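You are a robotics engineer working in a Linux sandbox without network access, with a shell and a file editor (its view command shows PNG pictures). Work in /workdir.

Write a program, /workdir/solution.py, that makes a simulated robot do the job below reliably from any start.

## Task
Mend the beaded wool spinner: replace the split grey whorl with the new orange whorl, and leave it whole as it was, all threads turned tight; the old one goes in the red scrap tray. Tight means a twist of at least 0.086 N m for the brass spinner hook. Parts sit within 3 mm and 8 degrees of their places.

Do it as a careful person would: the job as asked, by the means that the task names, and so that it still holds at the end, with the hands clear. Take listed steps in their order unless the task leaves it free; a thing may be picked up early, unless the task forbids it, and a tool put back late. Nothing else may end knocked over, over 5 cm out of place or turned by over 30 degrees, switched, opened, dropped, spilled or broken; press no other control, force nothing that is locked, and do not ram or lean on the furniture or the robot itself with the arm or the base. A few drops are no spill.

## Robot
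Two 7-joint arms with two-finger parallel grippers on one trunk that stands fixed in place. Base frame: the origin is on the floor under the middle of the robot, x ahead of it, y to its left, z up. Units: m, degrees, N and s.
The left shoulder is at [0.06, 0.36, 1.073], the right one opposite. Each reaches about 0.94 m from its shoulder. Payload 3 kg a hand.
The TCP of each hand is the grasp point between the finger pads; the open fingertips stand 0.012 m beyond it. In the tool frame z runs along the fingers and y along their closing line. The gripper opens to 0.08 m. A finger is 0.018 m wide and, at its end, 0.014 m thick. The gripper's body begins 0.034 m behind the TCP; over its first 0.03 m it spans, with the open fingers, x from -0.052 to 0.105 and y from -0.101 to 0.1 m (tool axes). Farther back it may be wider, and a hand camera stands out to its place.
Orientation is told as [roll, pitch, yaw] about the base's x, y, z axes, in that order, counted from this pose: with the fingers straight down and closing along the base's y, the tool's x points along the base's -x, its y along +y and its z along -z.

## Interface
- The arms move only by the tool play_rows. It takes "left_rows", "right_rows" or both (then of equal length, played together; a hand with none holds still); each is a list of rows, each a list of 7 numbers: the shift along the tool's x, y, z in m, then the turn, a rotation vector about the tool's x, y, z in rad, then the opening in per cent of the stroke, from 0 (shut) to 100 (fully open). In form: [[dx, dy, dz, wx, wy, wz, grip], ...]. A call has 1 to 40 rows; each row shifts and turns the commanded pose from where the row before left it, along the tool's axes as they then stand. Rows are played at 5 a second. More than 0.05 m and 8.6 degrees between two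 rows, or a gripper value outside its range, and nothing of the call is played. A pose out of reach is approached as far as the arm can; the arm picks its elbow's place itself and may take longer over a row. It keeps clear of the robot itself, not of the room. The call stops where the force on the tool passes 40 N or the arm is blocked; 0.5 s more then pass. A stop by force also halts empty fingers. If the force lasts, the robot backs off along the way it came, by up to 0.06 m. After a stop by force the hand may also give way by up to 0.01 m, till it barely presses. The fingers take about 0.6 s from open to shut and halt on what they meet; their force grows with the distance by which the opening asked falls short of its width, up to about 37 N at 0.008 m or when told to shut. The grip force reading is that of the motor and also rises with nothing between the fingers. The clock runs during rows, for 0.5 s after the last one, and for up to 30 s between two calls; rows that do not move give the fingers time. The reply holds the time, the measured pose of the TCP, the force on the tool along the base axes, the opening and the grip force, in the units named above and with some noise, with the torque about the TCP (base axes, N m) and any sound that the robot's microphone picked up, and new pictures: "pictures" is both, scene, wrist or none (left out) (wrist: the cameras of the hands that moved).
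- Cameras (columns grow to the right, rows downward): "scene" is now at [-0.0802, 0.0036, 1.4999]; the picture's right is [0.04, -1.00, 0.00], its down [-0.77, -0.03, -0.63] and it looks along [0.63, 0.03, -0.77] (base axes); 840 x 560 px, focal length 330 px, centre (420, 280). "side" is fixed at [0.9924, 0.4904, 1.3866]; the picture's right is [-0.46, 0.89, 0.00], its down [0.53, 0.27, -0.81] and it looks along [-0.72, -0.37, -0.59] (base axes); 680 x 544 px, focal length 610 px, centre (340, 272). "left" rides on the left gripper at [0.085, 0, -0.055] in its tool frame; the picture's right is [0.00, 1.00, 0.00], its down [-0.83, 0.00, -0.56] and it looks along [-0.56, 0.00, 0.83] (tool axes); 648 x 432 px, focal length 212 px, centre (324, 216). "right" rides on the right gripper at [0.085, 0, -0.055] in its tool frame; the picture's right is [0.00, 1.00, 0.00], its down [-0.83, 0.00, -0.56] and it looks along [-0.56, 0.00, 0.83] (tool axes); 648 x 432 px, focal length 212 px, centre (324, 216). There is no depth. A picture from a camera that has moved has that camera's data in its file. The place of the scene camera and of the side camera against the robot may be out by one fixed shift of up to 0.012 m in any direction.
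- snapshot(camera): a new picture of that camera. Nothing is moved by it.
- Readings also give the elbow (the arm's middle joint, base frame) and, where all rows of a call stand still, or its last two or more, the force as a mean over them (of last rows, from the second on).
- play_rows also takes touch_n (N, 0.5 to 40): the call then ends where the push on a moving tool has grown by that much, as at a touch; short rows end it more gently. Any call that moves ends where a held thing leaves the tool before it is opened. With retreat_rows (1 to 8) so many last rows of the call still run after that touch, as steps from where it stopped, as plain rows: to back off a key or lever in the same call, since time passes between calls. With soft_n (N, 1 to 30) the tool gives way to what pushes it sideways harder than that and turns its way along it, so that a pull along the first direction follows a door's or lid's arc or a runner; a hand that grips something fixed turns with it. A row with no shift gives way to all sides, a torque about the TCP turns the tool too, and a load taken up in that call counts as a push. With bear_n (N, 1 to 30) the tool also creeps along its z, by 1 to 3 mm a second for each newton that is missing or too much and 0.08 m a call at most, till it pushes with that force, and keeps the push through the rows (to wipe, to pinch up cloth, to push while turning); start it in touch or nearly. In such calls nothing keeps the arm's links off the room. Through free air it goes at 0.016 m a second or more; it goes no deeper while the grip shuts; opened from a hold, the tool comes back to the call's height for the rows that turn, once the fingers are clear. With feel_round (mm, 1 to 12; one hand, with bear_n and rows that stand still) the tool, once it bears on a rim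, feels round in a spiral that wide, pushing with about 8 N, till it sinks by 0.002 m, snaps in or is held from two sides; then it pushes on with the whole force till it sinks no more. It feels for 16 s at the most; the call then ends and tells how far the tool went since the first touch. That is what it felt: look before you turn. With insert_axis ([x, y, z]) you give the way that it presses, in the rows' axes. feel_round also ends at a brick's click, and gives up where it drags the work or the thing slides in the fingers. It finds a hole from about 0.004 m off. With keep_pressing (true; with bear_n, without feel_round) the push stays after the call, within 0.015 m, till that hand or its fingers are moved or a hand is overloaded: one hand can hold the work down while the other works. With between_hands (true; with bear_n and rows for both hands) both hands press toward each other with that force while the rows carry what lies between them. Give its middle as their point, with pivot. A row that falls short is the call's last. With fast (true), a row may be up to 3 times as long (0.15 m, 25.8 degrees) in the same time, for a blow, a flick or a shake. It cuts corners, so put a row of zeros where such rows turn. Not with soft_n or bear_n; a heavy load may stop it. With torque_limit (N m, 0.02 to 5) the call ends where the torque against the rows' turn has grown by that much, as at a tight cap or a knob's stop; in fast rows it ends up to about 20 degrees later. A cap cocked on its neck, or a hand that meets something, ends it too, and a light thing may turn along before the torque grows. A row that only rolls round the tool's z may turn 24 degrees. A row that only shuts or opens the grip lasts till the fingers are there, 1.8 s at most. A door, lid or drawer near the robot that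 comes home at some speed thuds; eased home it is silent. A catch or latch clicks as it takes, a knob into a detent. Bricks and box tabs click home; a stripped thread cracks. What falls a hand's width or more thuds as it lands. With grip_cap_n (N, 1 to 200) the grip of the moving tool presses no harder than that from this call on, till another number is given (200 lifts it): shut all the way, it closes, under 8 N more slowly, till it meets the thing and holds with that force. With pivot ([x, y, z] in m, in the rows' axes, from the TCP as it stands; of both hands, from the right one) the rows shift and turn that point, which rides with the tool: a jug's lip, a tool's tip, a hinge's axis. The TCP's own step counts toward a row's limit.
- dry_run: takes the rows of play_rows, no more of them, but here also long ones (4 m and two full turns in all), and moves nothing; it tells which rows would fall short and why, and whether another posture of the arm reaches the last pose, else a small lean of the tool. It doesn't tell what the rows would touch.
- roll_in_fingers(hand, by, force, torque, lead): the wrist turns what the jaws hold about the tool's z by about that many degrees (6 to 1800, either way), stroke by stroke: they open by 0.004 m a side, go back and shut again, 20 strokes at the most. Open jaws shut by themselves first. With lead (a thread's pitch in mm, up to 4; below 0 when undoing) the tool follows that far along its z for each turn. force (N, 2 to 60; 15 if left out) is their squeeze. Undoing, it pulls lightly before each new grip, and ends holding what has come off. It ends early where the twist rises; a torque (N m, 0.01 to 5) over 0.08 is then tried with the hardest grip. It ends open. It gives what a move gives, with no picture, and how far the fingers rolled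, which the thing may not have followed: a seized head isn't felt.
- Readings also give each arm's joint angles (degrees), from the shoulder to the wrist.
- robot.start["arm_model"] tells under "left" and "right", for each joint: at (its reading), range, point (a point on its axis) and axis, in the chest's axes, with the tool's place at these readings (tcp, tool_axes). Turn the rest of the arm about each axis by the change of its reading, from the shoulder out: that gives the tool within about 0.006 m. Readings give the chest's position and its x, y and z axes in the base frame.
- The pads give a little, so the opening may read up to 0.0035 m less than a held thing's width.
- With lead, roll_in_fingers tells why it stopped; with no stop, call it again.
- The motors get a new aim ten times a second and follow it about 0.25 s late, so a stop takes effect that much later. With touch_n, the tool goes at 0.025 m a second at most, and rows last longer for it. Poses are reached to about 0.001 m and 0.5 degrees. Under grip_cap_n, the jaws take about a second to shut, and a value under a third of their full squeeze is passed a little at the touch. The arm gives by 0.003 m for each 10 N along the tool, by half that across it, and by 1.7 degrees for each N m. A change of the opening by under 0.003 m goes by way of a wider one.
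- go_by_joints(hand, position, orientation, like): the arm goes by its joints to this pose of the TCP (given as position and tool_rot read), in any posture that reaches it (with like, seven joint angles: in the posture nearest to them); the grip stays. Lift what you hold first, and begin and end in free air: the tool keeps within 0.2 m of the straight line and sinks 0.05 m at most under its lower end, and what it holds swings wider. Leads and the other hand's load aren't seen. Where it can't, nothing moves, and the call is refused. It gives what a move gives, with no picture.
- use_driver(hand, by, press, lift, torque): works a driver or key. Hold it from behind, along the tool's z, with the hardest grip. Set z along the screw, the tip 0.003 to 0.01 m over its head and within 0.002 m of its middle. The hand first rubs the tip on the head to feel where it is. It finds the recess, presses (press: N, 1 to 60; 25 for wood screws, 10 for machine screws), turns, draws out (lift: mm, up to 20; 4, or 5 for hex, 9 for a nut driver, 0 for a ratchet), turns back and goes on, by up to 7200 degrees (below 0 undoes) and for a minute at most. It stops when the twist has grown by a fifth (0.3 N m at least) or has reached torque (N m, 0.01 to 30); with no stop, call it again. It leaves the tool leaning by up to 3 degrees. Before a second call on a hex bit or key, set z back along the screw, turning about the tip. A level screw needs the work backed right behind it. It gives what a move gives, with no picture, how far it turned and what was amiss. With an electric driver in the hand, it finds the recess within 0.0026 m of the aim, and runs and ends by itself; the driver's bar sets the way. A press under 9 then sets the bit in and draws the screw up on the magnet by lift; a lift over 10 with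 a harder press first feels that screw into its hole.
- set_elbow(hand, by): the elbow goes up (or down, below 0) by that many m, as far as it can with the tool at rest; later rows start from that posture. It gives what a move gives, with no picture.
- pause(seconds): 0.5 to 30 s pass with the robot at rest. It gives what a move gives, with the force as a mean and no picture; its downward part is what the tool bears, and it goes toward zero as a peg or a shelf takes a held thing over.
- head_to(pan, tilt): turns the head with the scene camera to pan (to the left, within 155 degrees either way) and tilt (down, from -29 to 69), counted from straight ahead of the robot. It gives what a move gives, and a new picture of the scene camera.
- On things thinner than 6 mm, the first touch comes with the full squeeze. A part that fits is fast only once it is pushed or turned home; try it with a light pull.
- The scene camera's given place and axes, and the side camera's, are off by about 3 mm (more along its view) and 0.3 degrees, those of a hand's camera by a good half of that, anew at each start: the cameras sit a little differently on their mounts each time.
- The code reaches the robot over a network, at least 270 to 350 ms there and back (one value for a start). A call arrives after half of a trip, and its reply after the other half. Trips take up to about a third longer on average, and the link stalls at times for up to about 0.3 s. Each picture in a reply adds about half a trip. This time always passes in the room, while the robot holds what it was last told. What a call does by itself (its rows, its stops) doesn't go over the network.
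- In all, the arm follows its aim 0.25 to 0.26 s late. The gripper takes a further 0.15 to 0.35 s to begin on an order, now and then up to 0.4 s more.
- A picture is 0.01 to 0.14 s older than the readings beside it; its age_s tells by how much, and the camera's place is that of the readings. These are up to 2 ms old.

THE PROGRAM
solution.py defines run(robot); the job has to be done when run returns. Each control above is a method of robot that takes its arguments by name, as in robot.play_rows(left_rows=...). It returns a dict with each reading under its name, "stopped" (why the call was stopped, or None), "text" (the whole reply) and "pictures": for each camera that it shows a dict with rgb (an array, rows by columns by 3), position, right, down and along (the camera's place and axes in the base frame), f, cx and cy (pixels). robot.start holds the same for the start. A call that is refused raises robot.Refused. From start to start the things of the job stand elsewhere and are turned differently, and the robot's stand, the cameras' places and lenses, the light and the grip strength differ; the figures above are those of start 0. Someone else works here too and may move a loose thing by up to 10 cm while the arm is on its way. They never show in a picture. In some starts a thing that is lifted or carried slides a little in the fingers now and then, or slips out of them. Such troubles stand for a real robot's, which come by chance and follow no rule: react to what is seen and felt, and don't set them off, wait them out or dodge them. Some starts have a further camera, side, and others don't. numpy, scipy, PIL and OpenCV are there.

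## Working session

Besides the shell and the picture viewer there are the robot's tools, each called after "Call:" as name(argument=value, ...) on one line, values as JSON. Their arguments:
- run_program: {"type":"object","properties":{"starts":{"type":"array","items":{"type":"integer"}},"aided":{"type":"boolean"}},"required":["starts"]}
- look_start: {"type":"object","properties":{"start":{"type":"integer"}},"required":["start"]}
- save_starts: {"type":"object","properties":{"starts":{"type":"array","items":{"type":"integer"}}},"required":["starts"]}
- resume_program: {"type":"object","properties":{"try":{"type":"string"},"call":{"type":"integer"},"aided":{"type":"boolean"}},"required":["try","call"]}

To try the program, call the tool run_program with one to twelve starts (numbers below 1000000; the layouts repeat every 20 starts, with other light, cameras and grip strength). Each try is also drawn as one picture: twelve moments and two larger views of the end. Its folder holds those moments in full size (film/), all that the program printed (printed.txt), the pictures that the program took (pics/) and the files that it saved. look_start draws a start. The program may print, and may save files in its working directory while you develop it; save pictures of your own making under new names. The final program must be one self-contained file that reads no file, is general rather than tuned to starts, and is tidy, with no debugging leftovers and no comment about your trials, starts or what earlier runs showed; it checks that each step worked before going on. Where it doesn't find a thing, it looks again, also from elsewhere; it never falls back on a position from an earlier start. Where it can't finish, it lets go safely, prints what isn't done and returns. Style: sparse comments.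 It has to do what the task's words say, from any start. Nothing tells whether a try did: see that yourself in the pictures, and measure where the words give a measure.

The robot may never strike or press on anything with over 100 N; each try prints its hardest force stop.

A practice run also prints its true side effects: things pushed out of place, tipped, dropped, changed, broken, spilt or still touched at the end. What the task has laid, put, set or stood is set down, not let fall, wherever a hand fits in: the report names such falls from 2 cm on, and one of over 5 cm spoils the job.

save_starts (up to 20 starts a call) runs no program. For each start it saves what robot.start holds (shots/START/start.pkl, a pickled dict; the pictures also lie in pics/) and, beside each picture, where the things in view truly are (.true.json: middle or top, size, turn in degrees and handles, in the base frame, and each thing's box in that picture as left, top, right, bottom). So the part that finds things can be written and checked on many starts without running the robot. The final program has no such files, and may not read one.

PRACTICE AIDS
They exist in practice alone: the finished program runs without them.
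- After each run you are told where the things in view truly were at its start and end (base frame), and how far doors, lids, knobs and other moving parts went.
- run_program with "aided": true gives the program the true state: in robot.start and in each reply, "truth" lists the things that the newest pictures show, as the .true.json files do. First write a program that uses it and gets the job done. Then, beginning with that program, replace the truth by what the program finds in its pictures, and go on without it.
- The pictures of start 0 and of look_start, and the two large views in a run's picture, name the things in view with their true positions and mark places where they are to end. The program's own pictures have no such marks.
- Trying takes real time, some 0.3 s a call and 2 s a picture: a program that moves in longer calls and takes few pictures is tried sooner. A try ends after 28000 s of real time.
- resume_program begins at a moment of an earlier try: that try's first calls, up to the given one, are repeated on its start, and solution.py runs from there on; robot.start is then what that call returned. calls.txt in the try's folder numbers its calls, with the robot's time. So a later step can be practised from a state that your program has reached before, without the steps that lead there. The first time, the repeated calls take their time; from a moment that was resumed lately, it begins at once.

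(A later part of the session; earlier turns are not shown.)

```bash
cd /workdir; cat dev/p2.py; cat dev/dbg.py; cat dev/ed.py
```

```text
def tray_pose(view, centre, reach):
    """The tray's middle and turn, and how well they agree with the picture."""
    corners = [(x * (half - 0.004 * (k == 0)), y * (half - 0.004 * (k == 1)), z)
               for half, z in ((TRAY_SIDE / 2, TRAY_HEIGHT / 2), (TRAY_SIDE / 2 - 0.002, -TRAY_HEIGHT / 2))
               for x in (-1, 1) for y in (-1, 1) for k in (0, 1)]
    results = []
    for turn in range(0, 90, 3):
        points = Rotation.from_euler('z', turn, degrees=True).apply(corners) @ across(UP).T
        shift, score = view.match([('tray', points)], Pose(centre, UP), reach)
        results.append((view.on_level(view.project(centre) + shift, centre[2]), turn, score[0]))
    return max(results, key=lambda result: result[2])


def hand_clearance(position, axes, opening, balls):
    """The least gap between balls (x, y, z, radius) and a hand that comes in along its fingers."""
    half = opening / 2
    # Middle and half width in x, the same in |y|, and the front face in z.
    blocks = np.array([(0, 0.009, half + 0.007, 0.007, 0.012), (0, 0.011, half + 0.016, 0.013, -0.008),
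                       (0, 0.032, 0, 0.102, -0.034), (0.027, 0.079, 0, 0.022, -0.034),
                       (0, 0.047, 0, 0.09, -0.095)])
    x, y, z = ((balls[:, :3] - position) @ axes).T[..., None]
    outside = np.maximum([np.abs(x - blocks[:, 0]) - blocks[:, 1], np.abs(np.abs(y) - blocks[:, 2]) - blocks[:, 3],
                          z - blocks[:, 4]], 0)
    return np.min(np.linalg.norm(outside, axis=0) - balls[:, 3:])


class Arm:
    """One arm, and the pose that it was last told to take."""

    def __init__(self, robot, readings, side):
        self.robot, self.readings, self.side = robot, readings, side
        self.sign = 1 if side == 'left' else -1
        self.shoulder = np.add(readings['chest position'], readings['arm_model'][side]['point'][0])
        self.opening = min(self.width, 0.08)
        self.take_reading(0.0)

    @property
    def position(self):
        return np.array(self.readings[self.side + '_position'])

    @property
    def axes(self):
        return Rotation.from_euler('xyz', self.readings[self.side + '_tool_rot'], degrees=True).as_matrix() @ DOWN

    @property
    def width(self):
        return self.readings[self.side + '_gripper_width']

    def take_reading(self, near_yaw):
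        self.aim, self.aim_axes = self.position, self.axes
        self.yaw = near_yaw + wrap(bearing(self.aim_axes[:, 1]) - 90 - near_yaw)
        fingers = self.aim_axes[:, 2]
        self.pitch = np.degrees(np.arctan2(-fingers @ heading(self.yaw), -fingers[2]))

    def yaw_range(self, point):
        """The lowest and highest yaw that the wrist allows over this point."""
        return sorted(bearing(point - self.shoulder) + self.sign * np.array([-192, 102]))

    def wrist(self, position, axes):
        flange = position - 0.209 * axes[:, 2]
        inward = self.shoulder - flange
        return flange + 0.088 * unit(inward - (inward @ axes[:, 2]) * axes[:, 2])

    def overreach(self, position, axes):
        return np.linalg.norm(self.wrist(position, axes) - self.shoulder) - 0.711

    def call(self, name, **arguments):
        reply = getattr(self.robot, name)(**arguments)
        self.readings.update(reply)
        return reply

    def move(self, goal, yaw=None, pitch=None, step=0.04, turn=7.5, **options):
        """Go straight to a pose; tells why the arm was stopped, if it was."""
        start = np.array([*self.aim, self.yaw, self.pitch])
        end = np.array([*goal, self.yaw if yaw is None else yaw, self.pitch if pitch is None else pitch])
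        count = int(max(np.linalg.norm((end - start)[:3]) / step, span((end - start)[3:]) / turn)) + 1
        path = np.linspace(start, end, count + 1)[1:]
        for first in range(0, count, 40):
            rows, from_yaw = [], self.yaw
            for point in path[first:first + 40]:
                axes = hand_axes(*point[3:])
                rows.append([*(point[:3] - self.aim) @ self.aim_axes,
                             *Rotation.from_matrix(self.aim_axes.T @ axes).as_rotvec()])
                self.aim, self.aim_axes, self.yaw, self.pitch = point[:3], axes, point[3], point[4]
            stopped = self.play(rows, (from_yaw + self.yaw) / 2, **options)
            if stopped:
                return stopped
        return None

    def play(self, rows, near_yaw, **options):
        rows = [[*map(float, row), float(self.opening / 0.0008)] for row in rows]
        stopped = self.call('play_rows', **{self.side + '_rows': rows}, **options)['stopped']
        if stopped or 'bear_n' in options:
            self.take_reading(near_yaw)
        return stopped

    def spin(self, by, lead=0.0, turn=24, **options):
        """Roll the upright hand, rising by the lead for each turn to the left."""
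        count = int(abs(by) / turn) + 1
        self.yaw += by
        self.aim = self.aim - self.aim_axes[:, 2] * lead * by / 360
        self.aim_axes = self.aim_axes @ Rotation.from_euler('z', -by, degrees=True).as_matrix()
        row = [0, 0, -lead * by / 360 / count, 0, 0, -np.radians(by / count)]
        return self.play([row] * count, self.yaw - by / 2, **options)

    def settle(self, goal, within=0.5 * MM):
        """Close in on a point by the measured pose."""
        for gain in (0.9, 0.7, 0.6, 0.5, 0.5):
            miss = goal - self.position
            if span(miss) < within and abs(miss[2]) < 1.4 * within:
                break
            if np.linalg.norm(miss) > 0.01:
                raise Mishap('the hand does not get to its place')
            self.move(self.aim + gain * miss)

    def jaws(self, opening, force=200):
        self.opening = opening
        self.play([[0] * 6], self.yaw, grip_cap_n=force)

    def swing(self, position, yaw, pitch, like):
        """Change to another posture through free air."""
        self.call('go_by_joints', hand=self.side, position=position.tolist(),
                  orientation=[0.0, float(pitch), float(wrap(yaw))], like=like)
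        self.take_reading(yaw)


# ---- practice-only tracing
import time as _time, pickle as _pickle, functools as _ft, traceback as _tb
np.set_printoptions(suppress=True, precision=4, linewidth=220)
_S = dict(calls=0, pics=0, truth={}, job=None, t0=_time.time())
_KEY = dict(hook='brass spinner hook', pink='pink spinner bead', purple='purple spinner bead', grey='split grey whorl',
            orange='new orange whorl', tray='red scrap tray', shaft='spinner shaft', board='brown mending board')
import builtins as _b
def print(*a):
    t = ' '.join(map(str, a))
    with open('log.txt', 'a') as f: f.write(t + '\n')
    if t.startswith(('Stopped', 'Traceback', 'The spinner', '\ncalls', 'While')) or 'Error' in t: _b.print(t[-400:])
def _fmt(x):
    if isinstance(x, Pose): return f'P({x.centre} {np.degrees(x.axis[:2]).round(1)})'
    if isinstance(x, str): return x[:18]
    if isinstance(x, float): return f'{x:.4f}'
    if isinstance(x, (tuple, list)) and len(x) < 6: return '(' + ','.join(_fmt(a) for a in x) + ')'
    if callable(x): return getattr(x, '__name__', '?')
    return str(x)[:70]
def _truth(*names):
    return ' '.join(f"[{n} {t['centre']} y{t['yaw']} t{t['tilt']}]" for n in names for t in [_S['truth'].get(_KEY.get(n))] if t)
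class _Tap:
    def __init__(s, r): s._r = r; s.start = r.start; s.Refused = r.Refused
    def __getattr__(s, name):
        def f(**k):
            r = getattr(s._r, name)(**k); _S['calls'] += 1
            if name == 'snapshot':
                _S['pics'] += 1
                j = _S['job']
                if 'truth' in r:
                    new = {t['name']: t for t in r['truth']}
                    for n, full in _KEY.items():
                        if full in new:
                            old = _S.setdefault('seen', {}).get(n); c = np.array(new[full]['centre']); _S['seen'][n] = c
                            if n == j.held:
                                w = j.worker; loc = (c - w.position) @ w.axes - (0.008 * j.grasp.axis if n == 'hook' else 0) - j.grasp.centre
                                if np.abs(loc).max() > 0.0014 or new[full]['tilt'] > 2: print(f"  !! #{_S['calls']} in hand {n} off {(loc*1e3).round(1)} tilt {new[full]['tilt']} pitch {w.pitch:.0f} w {w.width}")
                                _S['seen'][n] = None
                            elif old is not None and np.linalg.norm(c - old) > 0.006: print(f"  !! #{_S['calls']} {n} moved {old} -> {c} tilt {new[full]['tilt']}")
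                    _S['truth'] = new
                if SAVE: _pickle.dump(dict(pictures=r['pictures'], truth=r.get('truth'), fix=j.fix, mat=j.mat_colour, collar=j.collar, held=j.held, grasp=j.grasp and tuple(j.grasp),
                                  readings={a: b for a, b in {**j.readings, **r}.items() if a.startswith(('left_', 'right_'))}), open(f"q{_S['calls']:04d}.pkl", 'wb'))
            x = [l[:130] for l in r['text'].split('\n') if not l.startswith(('left_', 'right_', 'chest', 'head', 'time')) and 'joints allow' not in l]
            if name != 'snapshot' and x and not (len(x) == 1 and ('as much as was asked' in x[0] or 'amount asked' in x[0]) and QUIET):
                print(f"  !! #{_S['calls']} t{r.get('time')} {name} {x}")
            return r
        return f
def _trace(cls, name, before=False):
    g = getattr(cls, name)
    @_ft.wraps(g)
    def f(self, *a, **k):
        if before: print(f"#{_S['calls']} t{self.readings['time']} > {name}({','.join(_fmt(x) for x in a)})")
        if name in CHECKPOINT: _pickle.dump(_state(self), open(f"state{_S['calls']:04d}.pkl", 'wb'))
        r = g(self, *a, **k); w = self.worker
        extra = ''
        if name in ('sight', 'find', 'note_grasp'): extra = _truth(a[0] if a[0] != 'pin' else 'shaft')
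        if name == 'sight': extra += f' collar {self.collar[:2]}' + (f' grasp {self.grasp.centre*1e3}' if self.held else '')
        if name == 'note_grasp': extra += f' grasp {self.grasp.centre*1e3} lp {self.level_pitch():.1f} w {w.width}'
        if name == 'survey': extra = str({n: p.centre[:2].round(3).tolist() for n, p in self.loose.items()}) + f' tray {_fmt(self.tray)} spots {len(self.free_spots)}'
        if name == 'calibrate': extra = f'{self.collar} fix {self.fix*1e3} mat {self.mat_colour}'
        if name == 'peck': extra = f'off {((w.position + w.axes @ (self.grasp.centre - HALF*self.grasp.axis) - a[0])*1e3).round(1)} F {self.readings[w.side+"_contact_force"]}'
        if name == 'stroke': extra = f'yaw {w.yaw:.1f} p {w.position} w {w.width} F {self.readings[w.side+"_contact_force"]} M {self.readings[w.side+"_moment"]}'
        if name == 'comes_off': extra = f'z {w.position[2]} holder {self.holder.position} F {self.readings[w.side+"_contact_force"]}'
        if name == 'steady': extra = f'p {self.holder.position} w {self.holder.width} F {self.readings[self.holder.side+"_contact_force"]}'
        if name == 'survey': r0 = r; print(f"  #{_S['calls']} survey {extra} seen {list(r)}"); return r
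        if not before or extra: print(f"  #{_S['calls']} {name}({','.join(_fmt(x) for x in a[:3])}) -> {_fmt(r)} {extra}")
        return r
    setattr(cls, name, f)
def _state(j):
    d = {k: v for k, v in j.__dict__.items() if k not in ('robot', 'readings', 'worker', 'holder')}
    d['loose'] = {n: tuple(p) for n, p in j.loose.items()}; d['grasp'] = j.grasp and tuple(j.grasp)
    return d, [{k: v for k, v in a.__dict__.items() if k not in ('robot', 'readings')} for a in (j.worker, j.holder)], {k: v for k, v in j.readings.items() if k not in ('pictures', 'truth')}
def _restore(robot, blob):
    d, arms, readings = _pickle.loads(blob)
    robot.start = {**readings, **robot.start}
    j = Job(robot); j.__dict__.update(d); j.loose = {n: Pose(*p) for n, p in j.loose.items()}; j.grasp = j.grasp and Pose(*j.grasp)
    j.worker.__dict__.update(arms[0]); j.holder.__dict__.update(arms[1]); return j
SAVE, QUIET, RESUME = True, True, None
CHECKPOINT = ('unscrew', 'bring', 'tighten', 'screw_on', 'thread_on')
for _n in ('bring', 'straighten', 'unscrew', 'screw_on', 'tighten', 'park', 'scrap', 'thread_on', 'pick_up', 'draw_off'): _trace(Job, _n, True)
for _n in ('sight', 'survey', 'calibrate', 'note_grasp', 'peck', 'stroke', 'steady', 'comes_off', 'tray_plan'): _trace(Job, _n)
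_init = Job.__init__
def _new_init(self, robot): _init(self, robot); _S['job'] = self
Job.__init__ = _new_init
_run = run
def run(robot):
    try:
        if RESUME: _S['calls'] = RESUME[0]; RESUME[2](_restore(_Tap(robot), RESUME[1]))
        else: _run(_Tap(robot))
    except Exception: print(_tb.format_exc()[-900:])
    print('\n'.join(_S.get('notes', [])) + '\ncalls', _S['calls'], 'pics', _S['pics'], 'sim', _S['job'].readings['time'], 'real', round(_time.time() - _S['t0']))
class F:
    def __init__(s,p): s.p=p; s.s=open(p).read()
    def rep(s,a,b,n=1):
        assert s.s.count(a)==n,(a,s.s.count(a)); s.s=s.s.replace(a,b)
    def between(s,a,b,new):
        i=s.s.index(a); j=s.s.index(b,i+1) if b else len(s.s); s.s=s.s[:i]+new+s.s[j:]
    def save(s): open(s.p,'w').write(s.s)
```

```bash
cd /workdir; sed -n 1,330p dev/p3.py
```

```text
class Job:
    def __init__(self, robot):
        self.robot = robot
        self.readings = dict(robot.start)
        self.worker, self.holder = (Arm(robot, self.readings, side) for side in ('left', 'right'))
        self.fix, self.mat_colour = np.zeros(6), None
        self.collar = None
        self.stack = ['grey', 'purple', 'pink', 'hook']
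        self.loose = {}
        self.tray = None
        self.free_spots = []
        self.held = self.grasp = None
        self.hold = self.rest_posture = None

    # Moving

    def go(self, goal, yaw=None, pitch=None, **options):
        stopped = self.worker.move(goal, yaw, pitch, **options)
        self.check_hold()
        if stopped:
            raise Mishap(f'the hand was stopped ({stopped})')

    def touch(self, goal, force, step):
        """Move the working hand until it meets something; tells whether it did."""
        stopped = self.worker.move(goal, step=step, touch_n=force)
        self.check_hold()
        return bool(stopped)

    def check_hold(self):
        if self.held and self.worker.width < RADIUS[self.held]:
            self.held = None
            raise Mishap('it is no longer in the fingers')

    def rise(self):
        """Back out along the fingers to the height that clears the spindle."""
        arm = self.worker
        lack = 0 if self.collar is None else self.collar[2] + HOVER - arm.aim[2]
        if lack > 3 * MM:
            back = UP if span(arm.aim - self.collar) < 0.02 else -arm.aim_axes[:, 2]
            self.go(arm.aim + back * lack / back[2], step=0.025)

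    def travel(self, goal, yaw, pitch=0.0):
        """Go over everything to a pose, coming in along the fingers."""
        back = -hand_axes(yaw, pitch)[:, 2]
        lack = max(self.collar[2] + HOVER - goal[2], 0)
        self.rise()
        self.go(goal + back * lack / back[2], yaw, pitch)
        if lack:
            self.go(goal, touch_n=8)

    def obstacles(self, leave_out):
        column = [(z, 0.005) for z in np.arange(MAT, SEAT['pin'] - 0.004, 0.004)]
        column += [(MAT, 0.026), (MAT + 0.017, 0.021), (MAT + 0.033, 0.016), (-0.004, 0.01)]
        balls = [(*self.collar + z * UP, radius) for z, radius in column]
        parts = {name: Pose(self.collar + SEAT[name] * UP, UP) for name in self.stack} | self.loose
        for name, pose in parts.items():
            if name in leave_out:
                continue
            ring = [(RADIUS[name] - 0.009) * heading(angle) for angle in range(0, 360, 20)]
            wire = [z * UP for z in (0.008, 0.016, 0.022)] if name == 'hook' else []
            balls += [(*pose.centre + point @ across(pose.axis), 0.009) for point in ring + wire]
        if self.tray and 'tray' not in leave_out:
            centre, turn = self.tray
            balls += [(*centre + 0.043 * heading(side) + along * heading(side + 90) + 0.008 * UP, 0.003)
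                      for side in turn + np.arange(0, 360, 90) for along in np.linspace(-0.043, 0.043, 14)]
        return np.array(balls)

    def plan(self, point, offset, opening, leave_out, pitches, yaws=np.arange(0, 360, 10)):
        """The yaw and pitch that bring a point of the hand to a place with the most room, and that room."""
        arm, balls = self.worker, self.obstacles(leave_out)
        low, high = arm.yaw_range(point)
        yaws = [yaw for yaw in low + (yaws - low) % 360 if yaw < high]
        tip = self.collar + SEAT['pin'] * UP
        choices = []
        for pitch in pitches:
            for yaw in yaws:
                axes = hand_axes(yaw, pitch)
                position = point - axes @ offset
                if arm.overreach(position, axes) > 0:
                    continue
                wrist = arm.wrist(position, axes)
                room = min(hand_clearance(position, axes, opening, balls),
                           max(wrist[2] - tip[2] - 0.048, span(wrist - tip) - 0.12))
                merit = min(room, 0.011) + 0.05 * min(room, 0.03) - 3e-4 * abs(pitch) - 4e-6 * abs(yaw - arm.yaw)
                choices.append((merit, yaw, pitch, room))
        return max(choices)[1:] if choices else (None, None, -1.0)

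    # Looking

    def look(self, arm=None):
        arm = arm or self.worker
        return View(arm.call('snapshot', camera=arm.side)['pictures'][arm.side], self.fix, self.mat_colour)

    def find_spindle(self):
        views = [View(picture) for picture in self.readings['pictures'].values()]
        bead = find_beads(views)
        for pan, ahead, yaw in ((0, 0.4, 0), (30, 0.55, 60), (-30, 0.55, -60)):
            if bead is not None:
                break
            for arm in (self.worker, self.holder):
                arm.move([ahead, arm.sign * 0.25, 1.2], yaw, 0)
                views.append(self.look(arm))
            views.append(View(self.worker.call('head_to', pan=pan, tilt=45)['pictures']['scene']))
            bead = find_beads(views)
        if bead is None:
            raise Unfinished('the spinner was not found')
        self.collar = bead - SEAT['purple'] * UP
        far = [arm.overreach(bead + 0.03 * UP, DOWN) for arm in (self.worker, self.holder)]
        if far[0] > max(far[1], -0.02):
            self.worker, self.holder = self.holder, self.worker
        self.holder.move(self.rest_place(), 0, 0)

    def calibrate(self):
        """Measure the spindle from all round; that also shows how the camera sits on the hand."""
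        arm, model = self.worker, stack_model(self.stack)
        outward = bearing(self.collar - arm.shoulder)
        self.travel(self.collar + 0.13 * UP, outward + arm.sign * 50)
        views = []
        for turn, pitch in ((50, 0), (0, -20), (-30, 0), (-90, 22), (-90, -20), (-120, 0), (-185, 0)):
            goal, yaw = self.collar + 0.088 * UP, outward + arm.sign * turn
            if arm.overreach(goal, hand_axes(yaw, pitch)) < 0.005:
                self.go(goal, yaw, pitch)
                views.append(self.look())
        pose = Pose(self.collar, UP)
        for _ in range(2):
            matches = [view.match(model, pose, 40) for view in views]
            good = [(view, shift) for view, (shift, scores) in zip(views, matches) if scores.mean() > 0.35]
            if len(good) < 4:
                raise Mishap('the spinner is not where it was seen')
            pose, share, self.fix = fit(*zip(*good), model, pose, (0.02, 0.02, 0.02, 0.01), calibrate=True)
        if share < 0.35:
            raise Mishap('the spinner is not seen clearly')
        self.collar = pose.centre
        ring = self.collar + MAT * UP + lathe([(45, 0), (55, 0), (65, 0)])[None]
        colours = np.vstack([view.sample(view.rgb, ring)[0] for view in views])
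        self.mat_colour = np.median(colours[colours.max(1) > 0], axis=0)

    def survey(self, yaw=None, shift=np.zeros(3)):
        """Look down on the board from two places, and note the loose parts, the tray and the free spots."""
        arm = self.worker
        yaw = np.clip(arm.yaw if yaw is None else yaw, *arm.yaw_range(self.collar) + np.array([15, -15]))
        views = []
        for side in (-0.07, 0.07):
            goal = self.collar + shift + 0.16 * UP - 0.045 * heading(yaw) + side * heading(yaw + 90)
            goal -= heading(bearing(goal - arm.shoulder)) * max(arm.overreach(goal, DOWN) + 0.02, 0)
            self.travel(goal, yaw)
            views.append(self.look())
        level = self.collar[2] + MAT
        seen = {name: self.spot(views, name, level + HALF) for name in DEPTH if name not in self.stack and name != self.held}
        seen = {name: pose for name, pose in seen.items() if pose}
        self.loose.update(seen)
        trays = [tray_pose(view, view.on_level(pixel, level + TRAY_HEIGHT / 2), 12)
                 for view in views for pixel, _ in view.blobs('tray', 400)[:2]]
        trays = [tray for tray in trays if tray[2] > 0.4 and span(tray[0] - self.collar) < 0.45]
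        if trays:
            self.tray = max(trays, key=lambda tray: tray[2])[:2]
        self.map_mat(views)
        return seen

    def spot(self, views, name, level):
        """The likeliest place of a part that lies on the table."""
        found = []
        for view in views:
            for pixel, area in view.blobs(name, 12)[:25]:
                pose = Pose(view.on_level(pixel, level), UP)
                size = area / max(cv2.contourArea(view.hull(pose.centre + SHAPE[name])), 1)
                if 0.035 < span(pose.centre - self.collar) < 0.5 and 0.3 < size < 1.8:
                    scores = [other.match([(name, SHAPE[name])], pose, 7)[1][0] for other in views]
                    # Much in a room is grey, so that colour only counts where both views agree.
                    found.append((sum(scores), (min if name == 'grey' else max)(scores), len(found), pose))
        _, score, _, pose = max(found, default=(0, 0, 0, None))
        return pose if score > 0.4 else None

    def map_mat(self, views):
        cell = 0.002
        steps = np.arange(-0.2, 0.2, cell)
        grid = self.collar + np.stack([*np.meshgrid(steps, steps), np.full((len(steps),) * 2, MAT)], -1)
        bare = np.uint8(np.max([view.sample(np.float32(cv2.medianBlur(view.mask('mat'), 3)), grid) for view in views], 0) > 0.5)
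        _, patches = cv2.connectedComponents(bare, connectivity=4)
        near = patches[(span(grid - self.collar) < 0.07) & (bare > 0)]
        room = cell * cv2.distanceTransform(np.uint8(patches == np.bincount(near, minlength=2)[1:].argmax() + 1), cv2.DIST_L2, 5)
        merit = np.minimum(room - 0.008, span(grid - self.collar) - 0.068)[::3, ::3].ravel()
        order = np.argsort(-merit)[:np.sum(merit > 0.006)]
        self.free_spots = list(grid[::3, ::3].reshape(-1, 3)[order])

    def sight(self, name, yaw=None, pitch=0.0):
        """Measure the pin or the spindle's top part from two sides; None where it is not there."""
        arm = self.worker
        low, high = arm.yaw_range(self.collar)
        yaw = np.clip(arm.yaw if yaw is None else yaw, low, high)
        views = []
        for turn in (yaw + (80 if yaw < (low + high) / 2 else -80), yaw):
            self.travel(self.collar + HOVER * UP + (0.02 if self.held else -0.01) * heading(turn), turn, pitch)
            views.append(self.look())
        self.check_grasp(views[-1])
        expected = Pose(self.collar + SEAT[name] * UP, UP)
        pose = measure(views, name, expected, (0.02, 0.02, 0.0003 if name == 'pin' else 0.005, 0.01), reach=40)
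        if pose is None or not 0 < pose.centre[2] - self.collar[2] < SEAT['pin'] + 0.012:
            return None
        # The shaft can lean a little in its foot; anything more is a shift of the board.
        off = (pose.centre - self.collar) * LEVEL
        self.collar = self.collar + off * max(1 - 0.003 / max(span(off), 1e-6), 0)
        foot, share, _ = fit(views, np.zeros((2, 2)), [('foot', FOOT)], Pose(self.collar + MAT * UP, UP), (0.005, 0.005, 0.0002, 0.001))
        if share > 0.45:
            self.collar = self.collar + (foot.centre - self.collar) * LEVEL
        return pose

    def find(self, name):
        """Look for a part: where it ought to be, then on the spindle and further round the table."""
        low, high = self.worker.yaw_range(self.collar)
        further = [(yaw, 0.08 * heading(yaw)) for yaw in np.linspace(low + 20, high - 20, 4)]
        for place in ['spindle'] * (name in self.stack) + [(), 'spindle'] + further:
            if name in self.stack:
                self.stack.remove(name)
            pose = self.sight(name) if place == 'spindle' else self.survey(*place).get(name)
            if pose:
                if place == 'spindle':
                    self.stack.append(name)
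                    self.loose.pop(name, None)
                return pose
        raise Unfinished(f'the {TITLE[name]} was not found')

    # Handling

    def close_on(self, name, pose):
        arm = self.worker
        arm.jaws(0)
        if abs(arm.width + 0.001 - 2 * RADIUS[name]) > 0.004:
            raise Mishap('the fingers did not close on it')
        self.note_grasp(name, pose)

    def note_grasp(self, name, pose):
        self.grasp = self.in_hand(measure([self.look()], name, pose, (0.003, 0.003, 0.0002, 0.003)) or pose)
        self.held = name
        self.loose.pop(name, None)

    def in_hand(self, pose):
        arm = self.worker
        return Pose((pose.centre - arm.position) @ arm.axes * [1, 0, 1], unit(pose.axis @ arm.axes * [1, 0, 1]))

    def check_grasp(self, view):
        """Note it where the held part has slid in the fingers."""
        if self.held:
            arm = self.worker
            pose = Pose(arm.position + arm.axes @ self.grasp.centre, arm.axes @ self.grasp.axis)
            seen = measure([view], self.held, pose, (0.003, 0.003, 0.003, 0.05 if self.held in WHORLS else 0.003), reach=25)
            if seen and np.linalg.norm(self.in_hand(seen).centre - self.grasp.centre) > 0.0025:
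                self.grasp = self.in_hand(seen)

    def draw_off(self, name, pose):
        """Lift the top part off the spindle."""
        arm = self.worker
        arm.jaws(2 * RADIUS[name] + 0.014)
        goal = pose.centre + DEPTH[name] * UP
        self.travel(goal + 0.002 * UP, arm.yaw)
        arm.settle(goal)
        self.close_on(name, pose)
        if self.touch(arm.aim + (self.collar[2] + SEAT['pin'] + 0.012 - pose.centre[2]) * UP, 8, 0.004):
            self.let_go()
            raise Mishap('it does not come off the pin')
        self.stack.remove(name)

    def pick_up(self, name, pose):
        """Take a part from the table, measuring it on the way in."""
        arm = self.worker
        offset, opening = DEPTH[name] * UP, 2 * RADIUS[name] + 0.014
        arm.jaws(opening)
        yaw, pitch, room = self.plan(pose.centre, offset, opening, [name], (0, -6, -12, -18, 10, 20))
        if room < 0.002:
            raise Mishap('there is no room for the hand')
        axes = hand_axes(yaw, pitch)
        self.travel(pose.centre - axes @ (offset + 0.11 * UP), yaw, pitch)
        views = []
        for distance in (0.03, 0.002):
            views.append(self.look())
            pose = measure(views, name, pose, (0.01, 0.01, 0.004, 0.05 if name in WHORLS else 0.003), reach=14)
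            if pose is None:
                raise Mishap('it is no longer where it was seen')
            self.go(pose.centre - axes @ (offset + distance * UP), touch_n=6)
        views.append(self.look())
        pose = measure(views, name, pose, (0.003, 0.003, 0.003, 0.05 if name in WHORLS else 0.003), reach=6)
        if pose is None:
            raise Mishap('it is no longer where it was seen')
        arm.settle(pose.centre - axes @ offset)
        self.close_on(name, pose)
        self.go(arm.aim + 0.006 * UP, step=0.003)

    def level_pitch(self):
        """The hand's pitch at which the held part is upright."""
        return float(np.degrees(np.arctan2(self.grasp.axis[0], -self.grasp.axis[2])))

    def let_go(self, gap=0.01):
        self.held = None
        self.worker.jaws(min(self.worker.width + gap, 0.08))

    def set_down(self, centre, gap=0.01):
        """Lower the held part from just over its place until it rests, and let go."""
        arm = self.worker
        goal = centre - arm.aim_axes @ self.grasp.centre
        if not self.touch(goal + 0.008 * UP, 3, 0.01):
            arm.settle(goal + 0.008 * UP, MM)
            if not self.touch(arm.aim - 0.025 * UP, 2, 0.0008):
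                raise Mishap('there is nothing under it')
        if arm.position[2] > goal[2] + 0.008:
            raise Mishap('something is in the way')
        self.let_go(gap)
        self.go(arm.aim - 0.02 * arm.aim_axes[:, 2], step=0.008)

    def park(self):
        """Stand the held part on a free spot of the mat."""
        name, pitch = self.held, float(np.clip(self.level_pitch(), -18, 35))
        for _ in range(2):
            for spot in self.free_spots[:150:3]:
                centre = spot + HALF * UP
                yaw, _, room = self.plan(centre, self.grasp.centre, 2 * RADIUS[name] + 0.014, [name], [pitch])
                if room > 0.007:
                    self.travel(centre - hand_axes(yaw, pitch) @ (self.grasp.centre + 0.06 * UP), yaw, pitch)
                    view = self.look()
                    self.check_grasp(view)
                    if view.sample(np.float32(view.mask('mat')), spot + lathe([(4, 0), (12, 0)])[None]).mean() > 0.6:
                        return self.set_down(centre)
                    break
            self.survey()
        raise Mishap('there is no free spot for it')

    def tray_plan(self):
        """The hand's yaw and pitch at the tray, and whether the fingers go in, toward two of its corners."""
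        centre, turn = self.tray
```

```bash
cd /workdir; sed -n 330,650p dev/p3.py
```

```text
        centre, turn = self.tray
        arguments = centre, self.grasp.centre, 0.062, ['tray'], self.level_pitch() + np.array([0, -6, 6, -12, 12])
        for slack in (0, -6, 6):
            yaw, pitch, room = self.plan(*arguments, turn + slack + np.arange(45, 360, 90))
            if room > 0.005:
                return yaw, pitch, True
        yaw, pitch, room = self.plan(centre + 0.014 * UP, *arguments[1:])
        if room < 0.002:
            raise Unfinished('there is no room for the hand at the tray')
        return yaw, pitch, False

    def scrap(self):
        """Lay the held whorl in the tray."""
        arm = self.worker
        for _ in range(6):
            if self.tray is None:
                self.survey(arm.yaw + (120 if arm.yaw < np.mean(arm.yaw_range(self.collar)) else -120))
                continue
            (centre, turn), (yaw, pitch, fits) = self.tray, self.tray_plan()
            for distance in (0.13, 0.05):
                self.travel(centre - hand_axes(yaw, pitch) @ (self.grasp.centre + distance * UP), yaw, pitch)
                view = self.look()
                self.check_grasp(view)
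                seen, seen_turn, score = tray_pose(view, centre, 60)
                self.tray = (seen, seen_turn) if score > 0.35 else None
                if not self.tray or span(seen - centre) > 0.008 or abs(wrap(4 * (seen_turn - turn))) > 4 * 10:
                    break
                if distance > 0.1:
                    centre, turn, yaw = seen, seen_turn, yaw + wrap(4 * (seen_turn - turn)) / 4
            else:
                if fits:
                    return self.set_down(centre, gap=0.008)
                self.touch(centre + 0.0255 * UP - arm.aim_axes @ self.grasp.centre * LEVEL, 2, 0.002)
                return self.let_go()
        raise Mishap('the tray was not found')

    def find_pin(self):
        arm = self.worker
        pitch = self.level_pitch()
        low, high = arm.yaw_range(self.collar)
        yaws = [yaw for yaw in np.arange(low, high, 10)
                if arm.overreach(self.collar + 0.06 * UP, hand_axes(yaw, pitch)) < 0.005]
        pin = self.sight('pin', min(yaws or [arm.yaw], key=lambda yaw: abs(yaw - arm.yaw)), pitch)
        if pin is None:
            raise Mishap('the pin is not seen')
        return pin.centre

    def peck(self, tip, depth):
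        """Lower the held part gently over the pin; tells how far under its tip the part's foot got."""
        arm = self.worker
        foot = self.grasp.centre - HALF * self.grasp.axis
        goal = tip + 0.002 * UP - arm.aim_axes @ foot
        self.touch(goal + MM * UP, 3, 0.01)
        arm.settle(goal, 0.4 * MM)
        self.touch(arm.aim - (depth + 0.002) * UP, 2.5, 0.0005)
        return tip[2] - (arm.position + arm.axes @ foot)[2]

    def thread_on(self):
        """Put the held part over the pin and take it down to its seat."""
        arm, name = self.worker, self.held
        for _ in range(2):
            tip = self.find_pin()
            for offset in SEARCH:
                if self.peck(tip + hand_axes(arm.yaw) @ offset, 0.007) > 0.004:
                    seat = self.collar[2] + SEAT[name] - (arm.axes @ self.grasp.centre)[2]
                    self.touch(arm.aim + (seat + 0.003 - arm.aim[2]) * UP, 5, 0.003)
                    self.touch(arm.aim - 0.01 * UP, 3, 0.0008)
                    self.let_go()
                    self.stack.append(name)
                    return
                self.go(arm.aim + 0.003 * UP)
        self.park()
        raise Mishap('it does not go over the pin')

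    def bring(self, name, put, arrived):
        """Take a part from wherever it is and put it somewhere, until it is seen to be there."""
        for _ in range(3):
            if not self.held:
                pose = self.find(name)
                if arrived(name, pose):
                    return
                take = self.pick_up if name in self.loose else self.unscrew if name == 'hook' else self.draw_off
                take(name, pose)
            put()
        raise Mishap('it does not stay where it is put')

    def recover(self):
        """Free both hands of the spindle."""
        arm = self.worker
        if not self.held and arm.opening < HOOK_OPENING:
            arm.jaws(min(max(arm.width + 0.01, HOOK_OPENING), 0.08))
        if self.rest_posture is not None:
            self.rise()
            self.withdraw_holder()

    def is_off(self, name, pose):
        return name not in self.stack

    def is_scrapped(self, name, pose):
        return name in self.loose and self.tray is not None and span(pose.centre - self.tray[0]) < 0.021

    def is_seated(self, name, pose):
        return name in self.stack and abs(pose.centre[2] - self.collar[2] - SEAT[name]) < 0.002

    # Steadying the shaft and turning the hook

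    def rest_place(self):
        return np.array([0.35, self.holder.sign * 0.33, 1.15])

    def holder_yaw(self):
        return bearing(self.collar - self.holder.shoulder) + self.holder.sign * (180 - 38)

    def steady(self, by_collar):
        """Grip the shaft from the side: by its collar against a firm twist, or lower down, out of the way."""
        arm, yaw = self.holder, self.holder_yaw()
        height, pitch, width = (-0.012, 96, 0.0185) if by_collar else (-0.033, 90, 0.0078)
        self.hold = goal = self.collar + height * UP
        arm.jaws(0.04)
        if self.rest_posture is None:
            self.rest_posture = list(self.readings[arm.side + '_joint angles'])
            arm.swing(self.collar + 0.2 * heading(yaw) + 0.09 * UP, yaw, 90, SIDE_POSTURE)
            arm.move(goal + 0.05 * heading(yaw), yaw, pitch, step=0.03)
        if arm.move(goal, yaw, pitch, step=0.01, touch_n=8):
            raise Mishap('the steadying hand met something')
        arm.settle(goal)
        arm.jaws(0)
        if abs(arm.width - width) > 0.005:
            raise Mishap('the steadying hand missed the shaft')

    def withdraw_holder(self):
        arm = self.holder
        if self.rest_posture is not None:
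            arm.jaws(0.04)
            arm.move(arm.aim + 0.05 * heading(arm.yaw), step=0.02)
            arm.move(self.collar + 0.2 * heading(arm.yaw) + 0.09 * UP, pitch=90)
            arm.swing(self.rest_place(), 0, 0, self.rest_posture)
            self.rest_posture = None

    def stroke(self, centre, start, by, force, **options):
        """Grip the hook anew and turn it along its thread; above 0 undoes it."""
        arm = self.worker
        arm.jaws(HOOK_OPENING)
        if abs(arm.pitch) > 0.3:
            arm.move(centre + DEPTH['hook'] * UP, pitch=0)
        arm.spin(start - arm.yaw)
        arm.settle(centre + DEPTH['hook'] * UP, 0.7 * MM)
        arm.jaws(0, force)
        if abs(arm.width + 0.001 - 2 * RADIUS['hook']) > 0.004:
            raise Mishap('the fingers did not close on it')
        return arm.spin(by, PITCH, **options)

    def reach_hook(self, yaw):
        """Measure the hook and come down round it."""
        self.worker.jaws(HOOK_OPENING)
        pose = self.sight('hook', yaw)
        if pose is None:
            raise Mishap('it is not on the spindle')
        self.travel(pose.centre + (DEPTH['hook'] + 0.001) * UP, yaw)
        return pose.centre

    def gap(self, centre):
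        """How far the hook stands over its seat."""
        return centre[2] - self.collar[2] - SEAT['hook']

    def comes_off(self):
        """Pull lightly on the gripped hook; where its thread holds, let go and put the shaft back down."""
        arm = self.worker
        pressing = max(self.readings[arm.side + '_contact_force'][2], 0)
        if not self.touch(arm.aim + 0.007 * UP, 4 + pressing, 0.001):
            return True
        self.let_go()
        self.holder.settle(self.hold)
        return False

    def unscrew(self, name, pose):
        arm, middle = self.worker, self.holder_yaw()
        low = arm.yaw_range(self.collar)[0]
        self.travel(self.collar + HOVER * UP, middle)
        if self.gap(pose.centre) < 0.0015:
            self.steady(by_collar=True)
            self.stroke(self.reach_hook(middle - 45), middle - 45, 90, 200, turn=6)
            arm.jaws(HOOK_OPENING)
            arm.spin(-45)
        self.steady(by_collar=False)
        for attempt in range(4):
            centre = self.reach_hook(low)
            if attempt and self.gap(centre) < 0.0015:
                break
            for _ in range(4):
                self.stroke(centre, low, 288, 20)
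                centre = centre + 0.8 * PITCH * UP
                if self.gap(centre) > 0.0052:
                    arm.jaws(0)
                    if self.comes_off():
                        self.stack.remove(name)
                        self.note_grasp(name, Pose(arm.position - DEPTH[name] * UP, UP))
                        return self.withdraw_holder()
        raise Mishap('it does not come off')

    def screw_on(self):
        """Start the held hook on the thread and run it down."""
        arm = self.worker
        high = arm.yaw_range(self.collar)[1]
        self.travel(self.collar + HOVER * UP, self.holder_yaw())
        self.steady(by_collar=False)
        pin = self.sight('pin', high, self.level_pitch())
        if pin is None:
            raise Mishap('the pin is not seen')
        for offset in SEARCH[1:]:
            self.peck(pin.centre + hand_axes(high) @ offset, 0.005)
            arm.spin(-288, PITCH, turn=12, torque_limit=0.1)
            centre = arm.position + arm.axes @ self.grasp.centre
            if not self.comes_off():
                break
            arm.spin(high - arm.yaw)
        else:
            self.recover()
            self.park()
            raise Mishap('it does not take the thread')
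        self.stack.append('hook')
        strokes = 3
        for _ in range(4):
            for _ in range(strokes):
                self.stroke(centre, high, -288, 20)
                centre = centre - 0.8 * PITCH * UP
            centre = self.reach_hook(high)
            strokes = min(int((self.gap(centre) - 0.0005) / (0.8 * PITCH)), 3)
            if strokes < 1:
                break

    def tighten(self):
        """Turn the hook until a fresh grip twice meets the full twist at once."""
        arm, middle = self.worker, self.holder_yaw()
        self.travel(self.collar + HOVER * UP, middle)
        self.steady(by_collar=True)
        centre = self.reach_hook(middle + 45)
        stops = 0
        for _ in range(16):
            stopped = self.stroke(centre, middle + 45, -90, 200, turn=2.4, torque_limit=TIGHT)
            stops = stops + 1 if stopped and 'torque' in stopped else 0
            if stops > 1 and middle + 45 - arm.yaw < 20:
                break
        else:
            raise Mishap('the hook does not get tight')
        self.recover()

    def straighten(self):
        """Stand the shaft upright in its foot, as it was."""
        arm = self.worker
        for _ in range(2):
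            pose = self.find('hook')
            if not self.is_seated('hook', pose):
                raise Unfinished('the hook is not on its seat')
            lean = (pose.centre - self.collar) * LEVEL
            if span(lean) < 0.0012:
                break
            arm.jaws(HOOK_OPENING)
            self.travel(pose.centre + (DEPTH['hook'] + 0.001) * UP, arm.yaw)
            self.stroke(pose.centre, arm.yaw, 0, 10)
            arm.settle(arm.position - lean, 0.4 * MM)
            arm.jaws(HOOK_OPENING)

    # The job

    def locate(self):
        self.find_spindle()
        self.calibrate()
        self.find('orange')

    def retire(self):
        """Set down what is still held, and take both hands clear."""
        for step in (self.recover, lambda: self.held and self.park(), self.lay_down, self.rise):
            try:
                step()
            except (Mishap, Unfinished, self.robot.Refused) as trouble:
                print(f'While clearing the hands: {trouble}')

    def lay_down(self):
        if self.held:
            self.touch(self.worker.aim - 0.25 * UP, 3, 0.003)
            self.let_go()

    def steps(self):
        def bring(name, put, arrived):
            return lambda: self.bring(name, put, arrived)

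        return [('find the spinner and the new whorl', self.locate),
                *[(f'take off the {TITLE[name]}', bring(name, self.park, self.is_off)) for name in ('hook', 'pink', 'purple')],
                ('lay the grey whorl in the tray', bring('grey', self.scrap, self.is_scrapped)),
                *[(f'put on the {TITLE[name]}', bring(name, self.thread_on, self.is_seated)) for name in ('orange', 'purple', 'pink')],
                ('screw on the hook', bring('hook', self.screw_on, self.is_seated)),
                ('tighten the hook', self.tighten),
                ('stand the spinner upright', self.straighten),
                ('see that the grey whorl lies in the tray', bring('grey', self.scrap, self.is_scrapped))]

    def attempt(self, title, step):
        for _ in range(TRIES):
            try:
                return step()
            except (Mishap, self.robot.Refused) as mishap:
                print(f'Could not {title}: {mishap}. Trying again.')
                self.recover()
        raise Unfinished(f'could not {title}')


def run(robot):
    job = Job(robot)
    to_do = job.steps()
    try:
        while to_do:
            job.attempt(*to_do[0])
            to_do.pop(0)
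    except (Mishap, Unfinished, robot.Refused) as trouble:
        print(f'Stopped: {trouble}. Not done: {"; ".join(title for title, _ in to_do)}.')
    else:
        print('The spinner is mended.')
    finally:
        job.retire()
```

```bash
cd /workdir; cut -c1-260 runs/021_start59/log.txt | grep -v "stroke(" | head -150
```

```text
  #16 calibrate() -> None [0.6377 0.0049 0.8626] fix [ 2.009   0.5865 -1.7793  1.0259 -0.3658  2.5449] mat [119.9258  88.8936  65.4756]
  #21 survey {'orange': [0.647, -0.166]} tray ([0.6739 0.0927 0.7586],33) spots 305 seen ['orange']
#21 t29.1 > bring(hook,park,is_off)
  #25 sight(hook) -> P([0.6375 0.0049 0.9116] [ 0. -0.]) [hook [0.638, 0.006, 0.92] y-135.0 t0] collar [0.6377 0.0049]
#25 t37.0 > unscrew(hook,P([0.6375 0.0049 0.9116] [ 0. -0.]))
Could not take off the brass hook: the steadying hand missed the shaft. Trying again.
#40 t66.2 > bring(hook,park,is_off)
  #44 sight(hook) -> P([0.639  0.0022 0.9113] [ 0. -0.]) [hook [0.639, 0.003, 0.92] y-136.0 t1] collar [0.6374 0.0051]
#44 t72.9 > unscrew(hook,P([0.639  0.0022 0.9113] [ 0. -0.]))
  #50 steady() -> None p [0.6374 0.0054 0.8511] w 0.0189 F [-0.4, 0.4, -0.3]
  #55 sight(hook,-154.6779) -> P([0.6367 0.0032 0.9117] [-0. -0.]) [hook [0.637, 0.004, 0.92] y-136.0 t1] collar [0.6377 0.0049]
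  #71 steady() -> None p [0.6374 0.0049 0.8294] w 0.008 F [-0.6, 0.1, 0.1]
  #77 sight(hook,-223.5660) -> P([0.6369 0.0047 0.9118] [0.  0.1]) [hook [0.637, 0.005, 0.92] y-46.0 t0] collar [0.6375 0.0048]
  #106 sight(hook,-223.5660) -> P([0.6369 0.0044 0.9151] [0.1 0. ]) [hook [0.637, 0.005, 0.923] y23.0 t0] collar [0.6376 0.0047]
  #131 comes_off() -> False z 0.9254 holder [0.6378 0.0049 0.8297] F [-0.7, -0.8, 0.0]
  #138 comes_off() -> True z 0.9327 holder [0.6375 0.0044 0.8297] F [-0.9, -0.1, 0.3]
  !! #139 hook moved [0.637 0.005 0.923] -> [0.637 0.004 0.935] tilt 1
  #139 note_grasp(hook,P([0.637  0.004  0.9257] [0. 0.])) -> None [hook [0.637, 0.004, 0.935] y94.0 t1] grasp [-0.0618 -0.      6.9303] lp 0.0 w 0.0168
#143 t257.7 > park()
  #156 survey {'orange': [0.642, -0.166], 'hook': [0.597, -0.095]} tray ([0.6733 0.0976 0.7586],30) spots 333 seen ['orange', 'hook']
#156 t283.5 > bring(pink,park,is_off)
  #160 sight(pink) -> P([0.6356 0.0066 0.8979] [0. 0.]) [pink [0.636, 0.007, 0.898] y-136.0 t1] collar [0.6375 0.0052]
#160 t291.3 > draw_off(pink,P([0.6356 0.0066 0.8979] [0. 0.]))
  #167 note_grasp(pink,P([0.6356 0.0066 0.8979] [0. 0.])) -> None [pink [0.636, 0.007, 0.898] y-136.0 t1] grasp [ 0.0312 -0.      7.6996] lp 0.2 w 0.0174
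#168 t303.5 > park()
  !! #172 in hand pink off [-0.8 -0.6  1.8] tilt 16 pitch 0 w 0.0174
  #182 survey {'orange': [0.641, -0.163], 'hook': [0.597, -0.095], 'pink': [0.555, -0.059]} tray ([0.6741 0.0943 0.7586],33) spots 245 seen ['orange', 'pink', 'hook']
#182 t329.3 > bring(purple,park,is_off)
  #186 sight(purple) -> P([0.6369 0.0076 0.8837] [-0.  0.]) [purple [0.637, 0.008, 0.884] y-136.0 t1] collar [0.6375 0.0053]
#186 t336.4 > draw_off(purple,P([0.6369 0.0076 0.8837] [-0.  0.]))
  #196 note_grasp(purple,P([0.6369 0.0076 0.8837] [-0.  0.])) -> None [purple [0.637, 0.007, 0.884] y-136.0 t1] grasp [ 0.1988 -0.      6.8431] lp 0.0 w 0.0176
#197 t352.7 > park()
  #211 survey {'orange': [0.641, -0.164], 'hook': [0.597, -0.095], 'pink': [0.556, -0.06], 'purple': [0.75, 0.038]} tray ([0.6738 0.0943 0.7586],36) spots 224 seen ['orange', 'purple', 'pink', 'hook']
#211 t379.6 > bring(grey,scrap,is_scrapped)
  #215 sight(grey) -> P([0.6386 0.0053 0.8695] [ 0.1 -0.1]) [grey [0.638, 0.006, 0.87] y-136.0 t0] collar [0.6378 0.0055]
#215 t386.9 > draw_off(grey,P([0.6386 0.0053 0.8695] [ 0.1 -0.1]))
  #221 note_grasp(grey,P([0.6386 0.0053 0.8695] [ 0.1 -0.1])) -> None [grey [0.638, 0.005, 0.87] y-136.0 t0] grasp [ 0.4634 -0.      9.5087] lp 0.1 w 0.0525
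#222 t401.1 > scrap()
  #222 tray_plan() -> (-99.0000,0.0979,True) 
  #240 survey {'orange': [0.646, -0.16], 'hook': [0.597, -0.095], 'pink': [0.557, -0.06], 'purple': [0.75, 0.039], 'grey': [0.677, 0.091]} tray ([0.6747 0.0934 0.7586],36) spots 237 seen ['grey', 'orange', 'purple', 'pink', 'hook']
#240 t434.6 > bring(orange,thread_on,is_seated)
  #244 survey {'orange': [0.647, -0.16], 'hook': [0.598, -0.094], 'pink': [0.557, -0.06], 'purple': [0.75, 0.038], 'grey': [0.677, 0.09]} tray ([0.6745 0.0933 0.7586],36) spots 236 seen ['grey', 'orange', 'purple', 'pink', 'hook']
#244 t439.1 > pick_up(orange,P([ 0.6468 -0.1598  0.7546] [0. 0.]))
Could not put on the new orange whorl: the hand was stopped (stopped in row 1 (left hand): the force on the tool changed by as much as was asked; the commanded pose now lies on the row's line, as far along as the tool got). Trying again.
#251 t455.2 > bring(orange,thread_on,is_seated)
  #256 survey {'orange': [0.647, -0.16], 'hook': [0.598, -0.094], 'pink': [0.556, -0.06], 'purple': [0.75, 0.038], 'grey': [0.677, 0.09]} tray ([0.6747 0.0936 0.7586],36) spots 240 seen ['grey', 'orange', 'purple', 'pink', 'hook']
#256 t462.1 > pick_up(orange,P([ 0.6466 -0.1599  0.7546] [0. 0.]))
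Could not put on the new orange whorl: the hand was stopped (stopped in row 1 (left hand): the force on the tool changed by as much as was asked; the commanded pose now lies on the row's line, as far along as the tool got). Trying again.
#263 t477.9 > bring(orange,thread_on,is_seated)
  #268 survey {'orange': [0.646, -0.16], 'hook': [0.597, -0.094], 'pink': [0.557, -0.06], 'purple': [0.75, 0.039], 'grey': [0.677, 0.091]} tray ([0.6741 0.0936 0.7586],36) spots 232 seen ['grey', 'orange', 'purple', 'pink', 'hook']
#268 t484.8 > pick_up(orange,P([ 0.6464 -0.1596  0.7546] [0. 0.]))
Could not put on the new orange whorl: the hand was stopped (stopped in row 1 (left hand): the force on the tool changed by as much as was asked; the commanded pose now lies on the row's line, as far along as the tool got). Trying again.
#275 t500.2 > bring(orange,thread_on,is_seated)
  #280 survey {'orange': [0.647, -0.16], 'hook': [0.598, -0.095], 'pink': [0.556, -0.06], 'purple': [0.75, 0.038], 'grey': [0.676, 0.09]} tray ([0.6745 0.093  0.7586],36) spots 238 seen ['grey', 'orange', 'purple', 'pink', 'hook']
#280 t507.1 > pick_up(orange,P([ 0.6467 -0.1604  0.7546] [0. 0.]))
Could not put on the new orange whorl: the hand was stopped (stopped in row 1 (left hand): the force on the tool changed by as much as was asked; the commanded pose now lies on the row's line, as far along as the tool got). Trying again.
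#287 t522.8 > bring(orange,thread_on,is_seated)
  #292 survey {'orange': [0.647, -0.16], 'hook': [0.597, -0.095], 'pink': [0.556, -0.06], 'purple': [0.751, 0.038], 'grey': [0.677, 0.09]} tray ([0.6745 0.0936 0.7586],36) spots 231 seen ['grey', 'orange', 'purple', 'pink', 'hook']
#292 t529.7 > pick_up(orange,P([ 0.6468 -0.1601  0.7546] [0. 0.]))
Could not put on the new orange whorl: the hand was stopped (stopped in row 1 (left hand): the force on the tool changed by as much as was asked; the commanded pose now lies on the row's line, as far along as the tool got). Trying again.
#299 t545.6 > bring(orange,thread_on,is_seated)
  #304 survey {'orange': [0.645, -0.159], 'hook': [0.598, -0.095], 'pink': [0.557, -0.06], 'purple': [0.75, 0.039], 'grey': [0.677, 0.091]} tray ([0.6744 0.0933 0.7586],36) spots 236 seen ['grey', 'orange', 'purple', 'pink', 'hook']
#304 t552.3 > pick_up(orange,P([ 0.6447 -0.1592  0.7546] [0. 0.]))
Could not put on the new orange whorl: the hand was stopped (stopped in row 1 (left hand): the force on the tool changed by as much as was asked; the commanded pose now lies on the row's line, as far along as the tool got). Trying again.
#311 t567.8 > bring(orange,thread_on,is_seated)
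  #316 survey {'orange': [0.644, -0.159], 'hook': [0.597, -0.095], 'pink': [0.556, -0.059], 'purple': [0.75, 0.039], 'grey': [0.677, 0.09]} tray ([0.6745 0.0937 0.7586],36) spots 235 seen ['grey', 'orange', 'purple', 'pink', 'hook']
#316 t574.7 > pick_up(orange,P([ 0.6443 -0.1594  0.7546] [0. 0.]))
Could not put on the new orange whorl: the hand was stopped (stopped in row 1 (left hand): the force on the tool changed by as much as was asked; the commanded pose now lies on the row's line, as far along as the tool got). Trying again.
#323 t590.4 > bring(orange,thread_on,is_seated)
  #328 survey {'orange': [0.647, -0.16], 'hook': [0.597, -0.095], 'pink': [0.557, -0.06], 'purple': [0.75, 0.038], 'grey': [0.677, 0.091]} tray ([0.6742 0.0935 0.7586],36) spots 238 seen ['grey', 'orange', 'purple', 'pink', 'hook']
#328 t597.2 > pick_up(orange,P([ 0.6466 -0.1602  0.7546] [0. 0.]))
Could not put on the new orange whorl: the hand was stopped (stopped in row 1 (left hand): the force on the tool changed by as much as was asked; the commanded pose now lies on the row's line, as far along as the tool got). Trying again.
#335 t612.9 > bring(orange,thread_on,is_seated)
  #340 survey {'orange': [0.647, -0.16], 'hook': [0.598, -0.095], 'pink': [0.557, -0.06], 'purple': [0.75, 0.039], 'grey': [0.677, 0.09]} tray ([0.6743 0.0939 0.7586],36) spots 230 seen ['grey', 'orange', 'purple', 'pink', 'hook']
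#340 t619.8 > pick_up(orange,P([ 0.6465 -0.1596  0.7546] [0. 0.]))
Could not put on the new orange whorl: the hand was stopped (stopped in row 1 (left hand): the force on the tool changed by as much as was asked; the commanded pose now lies on the row's line, as far along as the tool got). Trying again.
#347 t635.8 > bring(orange,thread_on,is_seated)
  #352 survey {'orange': [0.644, -0.159], 'hook': [0.598, -0.094], 'pink': [0.557, -0.06], 'purple': [0.751, 0.039], 'grey': [0.676, 0.091]} tray ([0.6742 0.0934 0.7586],36) spots 229 seen ['grey', 'orange', 'purple', 'pink', 'hook']
#352 t644.0 > pick_up(orange,P([ 0.6442 -0.1592  0.7546] [0. 0.]))
Could not put on the new orange whorl: the hand was stopped (stopped in row 1 (left hand): the force on the tool changed by as much as was asked; the commanded pose now lies on the row's line, as far along as the tool got). Trying again.
Stopped: could not put on the new orange whorl. Not done: put on the new orange whorl; put on the purple bead; put on the pink bead; screw on the hook; tighten the hook; stand the spinner upright; see that the grey whorl lies in the tray.

calls 360 pics 82 sim 662.9 real 596
```

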